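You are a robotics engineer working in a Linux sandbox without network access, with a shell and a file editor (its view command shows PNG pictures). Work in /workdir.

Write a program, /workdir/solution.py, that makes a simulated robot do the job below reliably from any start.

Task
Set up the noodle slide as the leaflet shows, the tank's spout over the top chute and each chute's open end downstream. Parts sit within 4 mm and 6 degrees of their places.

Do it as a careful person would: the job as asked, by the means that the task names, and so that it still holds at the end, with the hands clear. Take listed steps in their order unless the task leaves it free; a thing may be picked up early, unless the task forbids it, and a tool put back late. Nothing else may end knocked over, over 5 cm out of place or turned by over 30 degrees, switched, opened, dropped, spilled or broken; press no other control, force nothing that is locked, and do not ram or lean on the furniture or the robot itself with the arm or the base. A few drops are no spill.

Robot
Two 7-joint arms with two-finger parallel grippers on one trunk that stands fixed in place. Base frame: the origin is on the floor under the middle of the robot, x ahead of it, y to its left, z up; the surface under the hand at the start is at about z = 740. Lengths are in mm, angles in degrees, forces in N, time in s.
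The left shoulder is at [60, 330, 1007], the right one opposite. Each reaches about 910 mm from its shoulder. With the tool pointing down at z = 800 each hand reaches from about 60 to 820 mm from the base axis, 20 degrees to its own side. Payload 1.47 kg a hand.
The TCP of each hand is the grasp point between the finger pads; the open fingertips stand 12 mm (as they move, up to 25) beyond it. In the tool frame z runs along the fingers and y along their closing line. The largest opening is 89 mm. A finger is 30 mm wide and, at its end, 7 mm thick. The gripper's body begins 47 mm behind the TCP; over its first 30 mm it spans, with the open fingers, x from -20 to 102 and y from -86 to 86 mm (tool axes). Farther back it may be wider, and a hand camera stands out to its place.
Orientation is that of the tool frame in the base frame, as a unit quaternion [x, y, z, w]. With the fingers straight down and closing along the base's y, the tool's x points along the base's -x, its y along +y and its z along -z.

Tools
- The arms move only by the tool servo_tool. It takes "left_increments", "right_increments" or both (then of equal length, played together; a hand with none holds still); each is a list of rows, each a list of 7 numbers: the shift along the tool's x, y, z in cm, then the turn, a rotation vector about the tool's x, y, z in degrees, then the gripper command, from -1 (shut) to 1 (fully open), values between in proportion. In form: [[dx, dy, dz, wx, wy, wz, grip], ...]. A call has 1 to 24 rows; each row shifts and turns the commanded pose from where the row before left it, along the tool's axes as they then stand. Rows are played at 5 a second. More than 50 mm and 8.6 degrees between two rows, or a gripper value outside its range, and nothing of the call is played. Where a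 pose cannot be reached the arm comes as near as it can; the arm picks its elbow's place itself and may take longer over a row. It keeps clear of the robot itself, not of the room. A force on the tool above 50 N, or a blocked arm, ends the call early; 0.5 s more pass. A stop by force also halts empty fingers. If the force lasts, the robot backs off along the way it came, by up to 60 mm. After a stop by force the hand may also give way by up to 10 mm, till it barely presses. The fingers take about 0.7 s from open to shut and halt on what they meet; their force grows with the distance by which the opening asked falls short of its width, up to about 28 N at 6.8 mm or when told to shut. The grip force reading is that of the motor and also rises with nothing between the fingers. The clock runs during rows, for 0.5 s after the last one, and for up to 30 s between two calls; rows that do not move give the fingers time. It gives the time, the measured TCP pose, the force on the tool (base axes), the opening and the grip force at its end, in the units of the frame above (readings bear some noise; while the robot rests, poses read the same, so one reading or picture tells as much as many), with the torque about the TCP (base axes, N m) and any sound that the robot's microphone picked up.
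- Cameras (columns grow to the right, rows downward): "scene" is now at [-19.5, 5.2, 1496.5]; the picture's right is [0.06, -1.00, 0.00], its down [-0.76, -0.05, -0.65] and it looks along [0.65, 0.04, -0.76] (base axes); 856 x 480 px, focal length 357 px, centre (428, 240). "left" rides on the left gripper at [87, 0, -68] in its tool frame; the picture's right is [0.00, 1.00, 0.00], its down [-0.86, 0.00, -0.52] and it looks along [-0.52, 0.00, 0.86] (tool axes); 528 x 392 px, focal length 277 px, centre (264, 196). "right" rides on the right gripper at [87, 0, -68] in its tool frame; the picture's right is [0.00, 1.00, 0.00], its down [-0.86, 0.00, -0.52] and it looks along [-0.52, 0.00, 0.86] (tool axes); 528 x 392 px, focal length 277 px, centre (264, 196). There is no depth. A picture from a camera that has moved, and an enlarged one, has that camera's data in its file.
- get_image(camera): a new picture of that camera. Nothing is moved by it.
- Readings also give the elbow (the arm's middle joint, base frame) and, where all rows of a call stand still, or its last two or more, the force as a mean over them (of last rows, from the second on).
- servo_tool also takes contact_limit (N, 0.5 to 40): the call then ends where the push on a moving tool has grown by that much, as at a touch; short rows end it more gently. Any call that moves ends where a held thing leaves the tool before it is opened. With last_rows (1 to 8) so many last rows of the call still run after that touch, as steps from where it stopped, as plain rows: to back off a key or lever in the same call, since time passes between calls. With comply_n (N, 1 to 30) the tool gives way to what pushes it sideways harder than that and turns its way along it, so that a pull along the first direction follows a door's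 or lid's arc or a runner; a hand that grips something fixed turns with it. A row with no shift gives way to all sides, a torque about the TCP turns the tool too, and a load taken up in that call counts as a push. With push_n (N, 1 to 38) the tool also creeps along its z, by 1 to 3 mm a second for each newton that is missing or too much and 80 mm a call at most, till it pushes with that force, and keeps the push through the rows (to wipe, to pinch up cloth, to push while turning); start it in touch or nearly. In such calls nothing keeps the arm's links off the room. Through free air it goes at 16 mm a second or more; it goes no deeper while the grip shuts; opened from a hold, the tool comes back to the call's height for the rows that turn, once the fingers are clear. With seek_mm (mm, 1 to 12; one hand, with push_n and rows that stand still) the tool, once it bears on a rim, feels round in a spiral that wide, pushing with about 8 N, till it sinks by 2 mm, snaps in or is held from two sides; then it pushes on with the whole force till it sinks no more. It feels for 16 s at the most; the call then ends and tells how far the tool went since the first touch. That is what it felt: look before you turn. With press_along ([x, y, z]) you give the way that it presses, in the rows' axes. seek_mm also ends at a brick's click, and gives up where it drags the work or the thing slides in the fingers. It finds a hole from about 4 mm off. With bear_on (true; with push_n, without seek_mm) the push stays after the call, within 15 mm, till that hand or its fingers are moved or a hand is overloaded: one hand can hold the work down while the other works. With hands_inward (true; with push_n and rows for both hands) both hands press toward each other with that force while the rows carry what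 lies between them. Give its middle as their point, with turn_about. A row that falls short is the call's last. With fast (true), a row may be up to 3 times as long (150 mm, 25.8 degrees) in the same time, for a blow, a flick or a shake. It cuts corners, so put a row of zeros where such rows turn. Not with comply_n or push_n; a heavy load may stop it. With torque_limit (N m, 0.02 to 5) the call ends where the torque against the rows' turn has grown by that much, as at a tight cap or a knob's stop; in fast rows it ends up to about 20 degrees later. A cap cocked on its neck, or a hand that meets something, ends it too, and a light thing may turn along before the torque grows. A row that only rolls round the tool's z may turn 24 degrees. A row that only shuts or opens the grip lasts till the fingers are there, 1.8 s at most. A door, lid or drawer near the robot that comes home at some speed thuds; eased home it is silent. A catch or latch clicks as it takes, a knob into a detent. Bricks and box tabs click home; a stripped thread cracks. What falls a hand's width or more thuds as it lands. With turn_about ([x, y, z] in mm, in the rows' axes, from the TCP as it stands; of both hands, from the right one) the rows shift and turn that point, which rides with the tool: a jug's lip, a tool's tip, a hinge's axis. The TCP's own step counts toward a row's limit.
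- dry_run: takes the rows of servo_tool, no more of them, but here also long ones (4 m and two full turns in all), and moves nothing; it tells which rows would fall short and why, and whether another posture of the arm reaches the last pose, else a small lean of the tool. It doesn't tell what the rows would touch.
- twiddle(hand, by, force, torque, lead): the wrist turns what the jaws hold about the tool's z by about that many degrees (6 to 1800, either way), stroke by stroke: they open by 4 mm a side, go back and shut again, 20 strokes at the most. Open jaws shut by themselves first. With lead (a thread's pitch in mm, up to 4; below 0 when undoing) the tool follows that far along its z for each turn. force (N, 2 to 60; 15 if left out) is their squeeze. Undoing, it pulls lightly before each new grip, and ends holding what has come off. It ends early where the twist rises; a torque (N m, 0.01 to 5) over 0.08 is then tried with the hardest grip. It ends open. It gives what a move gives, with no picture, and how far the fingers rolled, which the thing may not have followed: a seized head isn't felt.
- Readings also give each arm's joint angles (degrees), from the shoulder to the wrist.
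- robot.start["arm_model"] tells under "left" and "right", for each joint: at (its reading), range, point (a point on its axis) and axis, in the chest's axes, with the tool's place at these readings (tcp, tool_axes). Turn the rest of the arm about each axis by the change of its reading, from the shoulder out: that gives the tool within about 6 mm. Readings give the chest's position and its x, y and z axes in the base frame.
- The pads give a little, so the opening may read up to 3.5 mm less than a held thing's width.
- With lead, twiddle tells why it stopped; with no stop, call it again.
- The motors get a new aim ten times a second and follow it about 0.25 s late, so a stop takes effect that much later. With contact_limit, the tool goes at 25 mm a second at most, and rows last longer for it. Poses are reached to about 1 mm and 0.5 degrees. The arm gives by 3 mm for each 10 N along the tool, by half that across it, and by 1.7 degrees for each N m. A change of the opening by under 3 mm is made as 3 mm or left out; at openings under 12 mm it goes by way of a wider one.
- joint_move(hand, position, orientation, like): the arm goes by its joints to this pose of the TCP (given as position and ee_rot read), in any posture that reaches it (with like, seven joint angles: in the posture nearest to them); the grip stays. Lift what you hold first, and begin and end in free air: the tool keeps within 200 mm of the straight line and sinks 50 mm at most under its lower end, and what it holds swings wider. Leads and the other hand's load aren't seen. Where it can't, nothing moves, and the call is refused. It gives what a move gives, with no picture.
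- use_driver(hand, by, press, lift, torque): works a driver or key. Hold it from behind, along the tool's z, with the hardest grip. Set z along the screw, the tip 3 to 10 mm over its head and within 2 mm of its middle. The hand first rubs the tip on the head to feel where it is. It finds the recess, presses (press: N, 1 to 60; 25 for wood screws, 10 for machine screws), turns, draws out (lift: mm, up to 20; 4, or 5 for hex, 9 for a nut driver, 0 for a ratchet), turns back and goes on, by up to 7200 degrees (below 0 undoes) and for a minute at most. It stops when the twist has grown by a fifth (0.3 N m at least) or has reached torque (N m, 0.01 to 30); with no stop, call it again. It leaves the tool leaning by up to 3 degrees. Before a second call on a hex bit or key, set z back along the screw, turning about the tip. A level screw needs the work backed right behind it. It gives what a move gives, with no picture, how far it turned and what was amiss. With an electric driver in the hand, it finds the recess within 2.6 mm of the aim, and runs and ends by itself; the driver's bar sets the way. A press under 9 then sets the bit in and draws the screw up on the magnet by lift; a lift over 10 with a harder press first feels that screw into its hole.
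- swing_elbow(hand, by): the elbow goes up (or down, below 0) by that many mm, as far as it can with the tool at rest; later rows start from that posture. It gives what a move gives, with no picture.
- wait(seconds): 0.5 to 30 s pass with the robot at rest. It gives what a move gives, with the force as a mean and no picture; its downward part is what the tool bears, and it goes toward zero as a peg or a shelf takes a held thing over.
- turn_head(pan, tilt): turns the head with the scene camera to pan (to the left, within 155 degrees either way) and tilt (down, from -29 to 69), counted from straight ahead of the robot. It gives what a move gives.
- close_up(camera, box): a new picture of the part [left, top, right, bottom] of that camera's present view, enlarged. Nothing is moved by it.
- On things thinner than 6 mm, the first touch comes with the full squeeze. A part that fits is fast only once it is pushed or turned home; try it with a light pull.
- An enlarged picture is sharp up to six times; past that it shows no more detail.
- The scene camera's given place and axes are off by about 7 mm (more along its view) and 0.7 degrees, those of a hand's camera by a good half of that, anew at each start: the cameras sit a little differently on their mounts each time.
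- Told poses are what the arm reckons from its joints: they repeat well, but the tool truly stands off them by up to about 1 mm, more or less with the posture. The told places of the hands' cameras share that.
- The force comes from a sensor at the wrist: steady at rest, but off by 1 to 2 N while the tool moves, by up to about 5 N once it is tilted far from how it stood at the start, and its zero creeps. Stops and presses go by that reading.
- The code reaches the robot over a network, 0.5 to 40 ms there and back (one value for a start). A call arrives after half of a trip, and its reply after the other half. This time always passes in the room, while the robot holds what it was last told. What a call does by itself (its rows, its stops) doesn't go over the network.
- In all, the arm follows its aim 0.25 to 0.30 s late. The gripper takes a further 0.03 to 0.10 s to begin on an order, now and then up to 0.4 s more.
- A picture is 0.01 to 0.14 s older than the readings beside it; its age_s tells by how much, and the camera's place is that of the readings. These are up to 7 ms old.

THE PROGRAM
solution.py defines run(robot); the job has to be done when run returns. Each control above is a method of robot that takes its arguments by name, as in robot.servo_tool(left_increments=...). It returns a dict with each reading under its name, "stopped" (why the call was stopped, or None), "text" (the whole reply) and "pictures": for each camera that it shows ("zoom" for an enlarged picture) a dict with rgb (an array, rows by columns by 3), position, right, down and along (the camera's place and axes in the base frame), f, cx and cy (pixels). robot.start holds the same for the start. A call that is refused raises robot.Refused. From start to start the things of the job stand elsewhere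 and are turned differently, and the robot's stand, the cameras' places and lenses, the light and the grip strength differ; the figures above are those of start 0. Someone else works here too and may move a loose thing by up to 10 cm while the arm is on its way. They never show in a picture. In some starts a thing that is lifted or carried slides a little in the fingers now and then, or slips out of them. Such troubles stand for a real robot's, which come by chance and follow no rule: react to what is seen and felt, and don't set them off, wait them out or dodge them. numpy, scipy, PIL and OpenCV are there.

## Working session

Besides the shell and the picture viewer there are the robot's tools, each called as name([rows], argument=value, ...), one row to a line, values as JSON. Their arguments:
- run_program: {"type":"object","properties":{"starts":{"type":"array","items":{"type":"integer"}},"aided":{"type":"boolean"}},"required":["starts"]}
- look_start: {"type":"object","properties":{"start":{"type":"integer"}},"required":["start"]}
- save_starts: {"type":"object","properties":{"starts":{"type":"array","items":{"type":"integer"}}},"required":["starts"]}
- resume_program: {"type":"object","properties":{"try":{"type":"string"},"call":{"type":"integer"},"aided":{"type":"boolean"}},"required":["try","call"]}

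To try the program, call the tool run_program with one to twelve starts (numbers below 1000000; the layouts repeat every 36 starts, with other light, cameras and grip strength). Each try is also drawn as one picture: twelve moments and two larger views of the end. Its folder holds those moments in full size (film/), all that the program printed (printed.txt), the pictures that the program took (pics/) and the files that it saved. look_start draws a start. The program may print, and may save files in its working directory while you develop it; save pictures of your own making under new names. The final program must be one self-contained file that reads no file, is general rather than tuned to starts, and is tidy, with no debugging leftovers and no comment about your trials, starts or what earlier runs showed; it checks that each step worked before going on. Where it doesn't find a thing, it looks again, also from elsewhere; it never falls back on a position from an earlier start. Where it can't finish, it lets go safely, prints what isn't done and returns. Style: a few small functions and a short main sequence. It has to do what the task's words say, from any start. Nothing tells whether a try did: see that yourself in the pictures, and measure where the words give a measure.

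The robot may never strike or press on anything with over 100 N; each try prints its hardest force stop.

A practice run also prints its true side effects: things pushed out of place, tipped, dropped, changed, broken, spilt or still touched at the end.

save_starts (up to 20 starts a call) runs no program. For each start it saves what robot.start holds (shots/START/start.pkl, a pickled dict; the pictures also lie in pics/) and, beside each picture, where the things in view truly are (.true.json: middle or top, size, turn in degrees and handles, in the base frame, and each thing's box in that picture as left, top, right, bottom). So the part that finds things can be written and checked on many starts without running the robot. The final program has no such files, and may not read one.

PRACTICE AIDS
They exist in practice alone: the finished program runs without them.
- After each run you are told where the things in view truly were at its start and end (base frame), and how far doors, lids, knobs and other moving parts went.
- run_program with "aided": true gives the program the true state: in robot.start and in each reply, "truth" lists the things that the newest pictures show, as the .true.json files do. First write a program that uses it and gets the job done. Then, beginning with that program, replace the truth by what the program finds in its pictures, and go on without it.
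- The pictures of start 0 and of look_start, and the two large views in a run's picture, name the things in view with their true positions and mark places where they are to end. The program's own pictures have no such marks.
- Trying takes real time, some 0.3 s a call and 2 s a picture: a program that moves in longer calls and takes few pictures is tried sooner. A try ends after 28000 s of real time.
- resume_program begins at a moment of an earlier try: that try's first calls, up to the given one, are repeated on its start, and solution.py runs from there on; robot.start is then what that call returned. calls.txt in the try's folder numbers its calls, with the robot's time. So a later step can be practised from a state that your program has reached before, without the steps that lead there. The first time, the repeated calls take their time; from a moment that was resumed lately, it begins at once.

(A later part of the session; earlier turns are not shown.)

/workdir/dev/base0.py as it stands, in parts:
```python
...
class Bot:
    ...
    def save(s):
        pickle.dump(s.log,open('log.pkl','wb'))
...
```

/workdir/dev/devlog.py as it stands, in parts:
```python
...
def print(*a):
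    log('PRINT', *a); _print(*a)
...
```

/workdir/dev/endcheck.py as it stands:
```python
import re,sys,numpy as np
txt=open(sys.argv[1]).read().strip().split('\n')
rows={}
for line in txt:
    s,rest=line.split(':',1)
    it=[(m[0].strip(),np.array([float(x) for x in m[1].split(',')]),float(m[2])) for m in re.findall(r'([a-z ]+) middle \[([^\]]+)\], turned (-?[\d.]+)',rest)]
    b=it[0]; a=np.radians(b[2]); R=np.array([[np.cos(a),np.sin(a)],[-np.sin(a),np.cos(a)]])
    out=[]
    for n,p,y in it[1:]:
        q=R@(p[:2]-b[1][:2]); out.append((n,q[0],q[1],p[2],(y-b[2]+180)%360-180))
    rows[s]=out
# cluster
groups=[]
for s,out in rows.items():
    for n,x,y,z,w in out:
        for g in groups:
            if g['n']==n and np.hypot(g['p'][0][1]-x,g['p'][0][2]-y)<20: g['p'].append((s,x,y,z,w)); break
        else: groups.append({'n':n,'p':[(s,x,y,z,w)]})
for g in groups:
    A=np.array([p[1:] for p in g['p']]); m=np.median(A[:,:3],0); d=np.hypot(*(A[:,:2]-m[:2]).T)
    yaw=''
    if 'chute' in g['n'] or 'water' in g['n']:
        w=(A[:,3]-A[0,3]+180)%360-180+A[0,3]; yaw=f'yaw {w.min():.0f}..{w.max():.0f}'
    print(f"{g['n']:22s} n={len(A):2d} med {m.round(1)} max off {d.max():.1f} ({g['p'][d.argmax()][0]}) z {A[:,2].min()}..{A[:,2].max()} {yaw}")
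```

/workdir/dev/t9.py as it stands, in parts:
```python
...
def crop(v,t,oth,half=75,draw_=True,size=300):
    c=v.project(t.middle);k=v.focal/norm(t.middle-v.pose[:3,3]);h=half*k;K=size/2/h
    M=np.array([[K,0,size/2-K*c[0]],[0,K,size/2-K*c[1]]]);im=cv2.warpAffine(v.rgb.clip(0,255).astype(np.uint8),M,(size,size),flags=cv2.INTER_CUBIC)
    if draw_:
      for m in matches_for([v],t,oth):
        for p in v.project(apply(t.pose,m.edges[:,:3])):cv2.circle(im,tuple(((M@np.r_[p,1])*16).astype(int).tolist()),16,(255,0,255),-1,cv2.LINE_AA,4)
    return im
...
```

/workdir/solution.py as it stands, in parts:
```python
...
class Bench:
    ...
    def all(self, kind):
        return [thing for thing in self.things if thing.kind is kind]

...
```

```bash
cd /workdir && cat > dev/end035.txt <<'E'
146: noodle slide board middle [577.0, 47.0, 754.0], turned -91.0 degrees; short bamboo post middle [516.0, 77.0, 790.0], turned 137.0 degrees; short bamboo post middle [515.0, -62.0, 790.0], turned 124.0 degrees; medium bamboo post middle [559.0, -88.0, 812.0], turned -88.0 degrees; medium bamboo post middle [629.0, -89.0, 812.0], turned -133.0 degrees; long bamboo post middle [640.0, 107.0, 834.0], turned 3.0 degrees; long bamboo post middle [639.0, -33.0, 834.0], turned 2.0 degrees; longest bamboo post middle [641.0, 197.0, 855.0], turned -28.0 degrees; long bamboo chute middle [639.0, 36.0, 938.0], turned -91.0 degrees; short bamboo chute middle [594.0, -88.0, 894.0], turned 179.0 degrees; long bamboo chute middle [515.0, 7.0, 850.0], turned 89.0 degrees; catch pail middle [531.0, 165.0, 786.0], turned -23.0 degrees; woven strainer middle [531.0, 167.0, 803.0], turned -61.0 degrees; dipping cup middle [579.0, -8.0, 789.0], turned 106.0 degrees; dipping cup middle [580.0, 66.0, 789.0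], turned 117.0 degrees; bamboo water tank middle [641.0, 178.0, 989.0], turned -90.0 degrees
147: noodle slide board middle [529.0, 124.0, 754.0], turned -91.0 degrees; short bamboo post middle [466.0, 15.0, 790.0], turned -110.0 degrees; short bamboo post middle [467.0, 154.0, 790.0], turned -111.0 degrees; medium bamboo post middle [511.0, -11.0, 812.0], turned -83.0 degrees; medium bamboo post middle [581.0, -12.0, 812.0], turned -143.0 degrees; long bamboo post middle [593.0, 183.0, 834.0], turned -53.0 degrees; long bamboo post middle [590.0, 43.0, 834.0], turned -128.0 degrees; longest bamboo post middle [593.0, 273.0, 855.0], turned 7.0 degrees; long bamboo chute middle [467.0, 84.0, 850.0], turned 89.0 degrees; short bamboo chute middle [546.0, -12.0, 894.0], turned 180.0 degrees; long bamboo chute middle [591.0, 113.0, 938.0], turned -91.0 degrees; catch pail middle [483.0, 242.0, 786.0], turned -49.0 degrees; woven strainer middle [483.0, 242.0, 803.0], turned 55.0 degrees; dipping cup middle [531.0, 69.0, 789.0], turned 150.0 degrees; dipping cup middle [532.0, 143.0, 789.0], turned 145.0 degrees; bamboo water tank middle [593.0, 255.0, 989.0], turned -91.0 degrees
149: noodle slide board middle [560.0, 146.0, 754.0], turned -96.0 degrees; short bamboo post middle [486.0, 42.0, 790.0], turned -148.0 degrees; short bamboo post middle [501.0, 182.0, 790.0], turned 148.0 degrees; medium bamboo post middle [528.0, 13.0, 812.0], turned -67.0 degrees; medium bamboo post middle [598.0, 6.0, 812.0], turned -142.0 degrees; long bamboo post middle [613.0, 60.0, 834.0], turned -112.0 degrees; long bamboo post middle [629.0, 198.0, 834.0], turned 23.0 degrees; longest bamboo post middle [638.0, 288.0, 855.0], turned -38.0 degrees; long bamboo chute middle [493.0, 112.0,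 850.0], turned 84.0 degrees; short bamboo chute middle [563.0, 10.0, 894.0], turned 174.0 degrees; long bamboo chute middle [620.0, 128.0, 938.0], turned -96.0 degrees; catch pail middle [526.0, 268.0, 786.0], turned -74.0 degrees; woven strainer middle [526.0, 268.0, 803.0], turned -162.0 degrees; dipping cup middle [565.0, 163.0, 789.0], turned -57.0 degrees; dipping cup middle [557.0, 90.0, 789.0], turned -30.0 degrees; bamboo water tank middle [636.0, 271.0, 989.0], turned -97.0 degrees
150: noodle slide board middle [520.0, 40.0, 754.0], turned -90.0 degrees; short bamboo post middle [458.0, 70.0, 790.0], turned 161.0 degrees; short bamboo post middle [457.0, -71.0, 790.0], turned -121.0 degrees; medium bamboo post middle [503.0, -96.0, 812.0], turned -56.0 degrees; medium bamboo post middle [573.0, -95.0, 812.0], turned 4.0 degrees; long bamboo post middle [582.0, -41.0, 834.0], turned -116.0 degrees; long bamboo post middle [582.0, 100.0, 834.0], turned -41.0 degrees; longest bamboo post middle [582.0, 190.0, 855.0], turned -41.0 degrees; long bamboo chute middle [457.0, 0.0, 850.0], turned 90.0 degrees; short bamboo chute middle [538.0, -95.0, 894.0], turned 180.0 degrees; long bamboo chute middle [582.0, 30.0, 938.0], turned -90.0 degrees; catch pail middle [472.0, 157.0, 786.0], turned -63.0 degrees; woven strainer middle [471.0, 158.0, 803.0], turned -27.0 degrees; dipping cup middle [523.0, 58.0, 789.0], turned 8.0 degrees; dipping cup middle [523.0, -16.0, 789.0], turned 157.0 degrees; bamboo water tank middle [581.0, 172.0, 989.0], turned -91.0 degrees
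152: noodle slide board middle [463.0, 30.0, 754.0], turned -91.0 degrees; short bamboo post middle [398.0, -79.0, 790.0], turned -32.0 degrees; short bamboo post middle [402.0, 61.0, 790.0], turned 153.0 degrees; medium bamboo post middle [442.0, -105.0, 812.0], turned -61.0 degrees; medium bamboo post middle [513.0, -106.0, 812.0], turned -2.0 degrees; long bamboo post middle [527.0, 89.0, 834.0], turned -106.0 degrees; long bamboo post middle [523.0, -52.0, 834.0], turned -61.0 degrees; longest bamboo post middle [529.0, 178.0, 855.0], turned -47.0 degrees; long bamboo chute middle [401.0, -9.0, 850.0], turned 88.0 degrees; short bamboo chute middle [478.0, -105.0, 894.0], turned 179.0 degrees; long bamboo chute middle [525.0, 19.0, 938.0], turned -91.0 degrees; catch pail middle [418.0, 149.0, 786.0], turned -101.0 degrees; woven strainer middle [418.0, 148.0, 803.0], turned 125.0 degrees; dipping cup middle [467.0, 49.0, 789.0], turned -167.0 degrees; dipping cup middle [464.0, -26.0, 789.0], turned 150.0 degrees; bamboo water tank middle [528.0, 161.0, 989.0], turned -92.0 degrees
153: noodle slide board middle [666.0, 135.0, 754.0], turned -90.0 degrees; short bamboo post middle [603.0, 165.0, 790.0], turned 62.0 degrees; short bamboo post middle [603.0, 25.0, 790.0], turned 158.0 degrees; medium bamboo post middle [647.0, 0.0, 812.0], turned -136.0 degrees; long bamboo post middle [728.0, 54.0, 834.0], turned -121.0 degrees; long bamboo post middle [727.0, 195.0, 834.0], turned -46.0 degrees; longest bamboo post middle [728.0, 285.0, 855.0], turned -15.0 degrees; long bamboo chute middle [728.0, 124.0, 938.0], turned -90.0 degrees; short bamboo chute middle [683.0, -1.0, 894.0], turned 179.0 degrees; long bamboo chute middle [603.0, 96.0, 850.0], turned 90.0 degrees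; catch pail middle [619.0, 253.0, 786.0], turned -117.0 degrees; woven strainer middle [620.0, 253.0, 803.0], turned -178.0 degrees; dipping cup middle [668.0, 153.0, 789.0], turned 141.0 degrees; dipping cup middle [668.0, 80.0, 789.0], turned 160.0 degrees; bamboo water tank middle [728.0, 268.0, 989.0], turned -91.0 degrees; tank lid middle [727.0, 285.0, 1031.0], turned -15.0 degrees
155: noodle slide board middle [593.0, -6.0, 754.0], turned -82.0 degrees; short bamboo post middle [528.0, 15.0, 790.0], turned 125.0 degrees; short bamboo post middle [546.0, -123.0, 790.0], turned -13.0 degrees; medium bamboo post middle [594.0, -143.0, 812.0], turned -76.0 degrees; medium bamboo post middle [664.0, -134.0, 812.0], turned -150.0 degrees; long bamboo post middle [666.0, -78.0, 834.0], turned -90.0 degrees; long bamboo post middle [647.0, 61.0, 834.0], turned -130.0 degrees; longest bamboo post middle [634.0, 150.0, 855.0], turned -83.0 degrees; long bamboo chute middle [656.0, -9.0, 938.0], turned -83.0 degrees; short bamboo chute middle [629.0, -138.0, 894.0], turned -172.0 degrees; long bamboo chute middle [536.0, -54.0, 850.0], turned 97.0 degrees; catch pail middle [530.0, 105.0, 786.0], turned -72.0 degrees; woven strainer middle [530.0, 106.0, 803.0], turned -138.0 degrees; dipping cup middle [603.0, -61.0, 789.0], turned 14.0 degrees; dipping cup middle [593.0, 12.0, 789.0], turned 7.0 degrees; bamboo water tank middle [636.0, 133.0, 989.0], turned -82.0 degrees
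156: noodle slide board middle [563.0, 60.0, 754.0], turned 4.0 degrees; short bamboo post middle [538.0, -5.0, 790.0], turned 40.0 degrees; medium bamboo post middle [699.0, 53.0, 812.0], turned -59.0 degrees; medium bamboo post middle [694.0, 123.0, 812.0], turned -119.0 degrees; long bamboo post middle [638.0, 128.0, 834.0], turned -64.0 degrees; long bamboo post middle [498.0, 117.0, 834.0], turned -105.0 degrees; longest bamboo post middle [408.0, 110.0, 855.0], turned -50.0 degrees; long bamboo chute middle [609.0, 1.0, 850.0], turned -176.0 degrees; short bamboo chute middle [696.0, 87.0, 894.0], turned -86.0 degrees; long bamboo chute middle [569.0, 122.0, 938.0], turned 4.0 degrees; catch pail middle [448.0, 3.0, 786.0], turned -58.0 degrees; woven strainer middle [449.0, 4.0, 803.0], turned 143.0 degrees; dipping cup middle [620.0, 66.0, 789.0], turned -16.0 degrees; dipping cup middle [546.0, 60.0, 789.0], turned -156.0 degrees; bamboo water tank middle [425.0, 112.0, 989.0], turned 5.0 degrees; tank lid middle [408.0, 111.0, 1031.0], turned 162.0 degrees
158: noodle slide board middle [530.0, 59.0, 754.0], turned -93.0 degrees; short bamboo post middle [470.0, 93.0, 790.0], turned -121.0 degrees; short bamboo post middle [462.0, -46.0, 790.0], turned 171.0 degrees; medium bamboo post middle [505.0, -74.0, 812.0], turned -68.0 degrees; medium bamboo post middle [575.0, -79.0, 812.0], turned -8.0 degrees; long bamboo post middle [596.0, 115.0, 834.0], turned -113.0 degrees; long bamboo post middle [587.0, -24.0, 834.0], turned -69.0 degrees; longest bamboo post middle [601.0, 206.0, 855.0], turned -53.0 degrees; long bamboo chute middle [591.0, 45.0, 938.0], turned -93.0 degrees; short bamboo chute middle [540.0, -76.0, 894.0], turned 176.0 degrees; long bamboo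 chute middle [465.0, 24.0, 850.0], turned 86.0 degrees; catch pail middle [490.0, 182.0, 786.0], turned -49.0 degrees; woven strainer middle [490.0, 182.0, 803.0], turned -12.0 degrees; dipping cup middle [530.0, 4.0, 789.0], turned -60.0 degrees; dipping cup middle [535.0, 79.0, 789.0], turned -80.0 degrees; bamboo water tank middle [599.0, 188.0, 989.0], turned -93.0 degrees
161: noodle slide board middle [614.0, 160.0, 754.0], turned -91.0 degrees; short bamboo post middle [552.0, 191.0, 790.0], turned -51.0 degrees; short bamboo post middle [550.0, 51.0, 790.0], turned -46.0 degrees; medium bamboo post middle [595.0, 26.0, 812.0], turned -77.0 degrees; long bamboo post middle [678.0, 218.0, 834.0], turned -48.0 degrees; long bamboo post middle [675.0, 79.0, 834.0], turned 12.0 degrees; longest bamboo post middle [678.0, 308.0, 855.0], turned -34.0 degrees; long bamboo chute middle [676.0, 148.0, 938.0], turned -91.0 degrees; short bamboo chute middle [631.0, 24.0, 894.0], turned 179.0 degrees; long bamboo chute middle [551.0, 121.0, 850.0], turned 89.0 degrees; catch pail middle [569.0, 278.0, 786.0], turned 130.0 degrees; woven strainer middle [571.0, 279.0, 803.0], turned 102.0 degrees; dipping cup middle [616.0, 105.0, 789.0], turned -121.0 degrees; dipping cup middle [618.0, 178.0, 789.0], turned -179.0 degrees; bamboo water tank middle [678.0, 291.0, 989.0], turned -93.0 degrees; tank lid middle [679.0, 309.0, 1031.0], turned -102.0 degrees
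162: noodle slide board middle [595.0, 154.0, 754.0], turned 87.0 degrees; short bamboo post middle [664.0, 261.0, 790.0], turned 146.0 degrees; short bamboo post middle [655.0, 121.0, 790.0], turned -32.0 degrees; medium bamboo post middle [620.0, 288.0, 812.0], turned -37.0 degrees; medium bamboo post middle [550.0, 292.0, 812.0], turned -99.0 degrees; long bamboo post middle [529.0, 98.0, 834.0], turned -105.0 degrees; long bamboo post middle [537.0, 238.0, 834.0], turned -54.0 degrees; longest bamboo post middle [523.0, 9.0, 855.0], turned -60.0 degrees; long bamboo chute middle [533.0, 168.0, 938.0], turned 86.0 degrees; short bamboo chute middle [585.0, 291.0, 894.0], turned -4.0 degrees; long bamboo chute middle [659.0, 191.0, 850.0], turned -94.0 degrees; catch pail middle [636.0, 34.0, 786.0], turned -61.0 degrees; woven strainer middle [638.0, 34.0, 803.0], turned -66.0 degrees; dipping cup middle [597.0, 210.0, 789.0], turned 142.0 degrees; dipping cup middle [593.0, 136.0, 789.0], turned -132.0 degrees; bamboo water tank middle [524.0, 26.0, 989.0], turned 87.0 degrees
165: noodle slide board middle [590.0, 81.0, 754.0], turned -89.0 degrees; short bamboo post middle [531.0, -30.0, 790.0], turned -136.0 degrees; short bamboo post middle [527.0, 109.0, 790.0], turned 41.0 degrees; medium bamboo post middle [576.0, -55.0, 812.0], turned -73.0 degrees; long bamboo post middle [654.0, 2.0, 834.0], turned -118.0 degrees; long bamboo post middle [651.0, 143.0, 834.0], turned 17.0 degrees; longest bamboo post middle [648.0, 232.0, 855.0], turned -76.0 degrees; long bamboo chute middle [652.0, 72.0, 938.0], turned -89.0 degrees; short bamboo chute middle [611.0, -54.0, 894.0], turned -178.0 degrees; long bamboo chute middle [529.0, 39.0, 850.0], turned 91.0 degrees;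 catch pail middle [540.0, 197.0, 786.0], turned -96.0 degrees; woven strainer middle [541.0, 197.0, 803.0], turned -22.0 degrees; dipping cup middle [593.0, 99.0, 789.0], turned 37.0 degrees; dipping cup middle [595.0, 26.0, 789.0], turned 47.0 degrees; bamboo water tank middle [648.0, 214.0, 989.0], turned -89.0 degrees; tank lid middle [649.0, 232.0, 1031.0], turned -31.0 degrees
E
cat dev/end034.txt dev/end035.txt > dev/endall.txt; python3 dev/endcheck.py dev/endall.txt
python3 - <<'E'
from PIL import Image, ImageDraw
import glob,numpy as np,cv2,os
out=Image.new('RGB',(4*400,3*330))
for i,s in enumerate([146,147,149,150,152,153,155,156,158,161,162,165]):
    im=Image.open(sorted(glob.glob(f'runs/035_start{s}/film/*.png'))[-1]).convert('RGB'); W,H=im.size
    a=np.array(im).astype(float)+4
    m=(a[...,1]/a[...,0]>1.2)&(a[...,1]/a[...,2]>1.7)&(a[...,1]>40)
    m[:, :int(W*.22)]=0; m[:, int(W*.8):]=0
    ys,xs=np.nonzero(m); cx,cy=np.median(xs)+18,np.median(ys)
    w=W*0.19;h=w*330/400
    c=im.crop((int(cx-w),int(cy-h*0.85),int(cx+w),int(cy+h*1.15))).resize((400,330),Image.LANCZOS)
    ImageDraw.Draw(c).text((5,5),str(s),fill=(255,0,255))
    out.paste(c,(i%4*400,i//4*330))
out.save('pics/ends035.png')
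ims=[]
for run in ['034_start103','035_start153','035_start156']:
    fs=sorted(glob.glob(f'runs/{run}/pics/*.png'),key=lambda f:int(os.path.basename(f).split('_')[0]))
    n=[os.path.basename(f) for f in fs]
    idx=[i for i in range(4,len(n)-6) if all('zoom' in x for x in n[i:i+6]) and 'zoom' not in n[i-1] and 'zoom' not in n[i+6] and int(n[i].split('_')[0])>=60]
    print(run,[n[i-1] for i in idx])
    for i in idx:
        row=[]
        for j in range(i-6,i):
            im=cv2.resize(cv2.imread(fs[j]),(300,210),interpolation=cv2.INTER_AREA); cv2.putText(im,run[-3:]+' '+n[j],(4,16),0,.5,(0,255,255),2); row.append(im)
        ims.append(np.hstack(row))
cv2.imwrite('pics/m.png',np.vstack(ims))
E
cmp solution.py runs/035_start146/solution.py && cmp solution.py runs/034_start103/solution.py && echo same
```

```text
short bamboo post      n=23 med [-29.9 -62.  790. ] max off 1.7 (109) z 790.0..790.0 
medium bamboo post     n=24 med [135.2 -17.5 812. ] max off 1.8 (146) z 812.0..812.0 
medium bamboo post     n=21 med [135.1  53.  812. ] max off 2.0 (128) z 812.0..812.0 
long bamboo post       n=24 med [ 80.3  62.1 834. ] max off 1.9 (146) z 834.0..834.0 
long bamboo post       n=24 med [-59.9  62.2 834. ] max off 1.4 (124) z 834.0..834.0 
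longest bamboo post    n=24 med [-150.   62.  855.] max off 2.7 (162) z 855.0..855.0 
long bamboo chute      n=24 med [ 40.  -62.3 850. ] max off 2.2 (103) z 850.0..850.0 yaw -181..-180
short bamboo chute     n=24 med [135.2  17.5 894. ] max off 1.9 (147) z 894.0..894.0 yaw -91..-89
long bamboo chute      n=24 med [ 10.3  62.  938. ] max off 2.2 (124) z 938.0..938.0 yaw -1..1
catch pail             n=24 med [-117.9  -47.5  786. ] max off 3.1 (158) z 786.0..786.0 
woven strainer         n=24 med [-117.9  -47.3  803. ] max off 3.1 (131) z 803.0..803.0 
dipping cup            n=24 med [-18.    2.7 789. ] max off 2.6 (158) z 789.0..789.0 
dipping cup            n=24 med [ 55.3   2.2 789. ] max off 2.0 (156) z 789.0..789.0 
bamboo water tank      n=24 med [-132.1   62.   989. ] max off 2.3 (162) z 989.0..989.0 yaw -2..1
tank lid               n= 6 med [-150.4   61.7 1031. ] max off 2.3 (115) z 1031.0..1031.0 
short bamboo post      n=21 med [110.  -62.8 790. ] max off 2.7 (146) z 790.0..790.0 
034_start103 ['065_right.png']
035_start153 ['142_right.png', '244_right.png']
035_start156 ['693_right.png']
same
```

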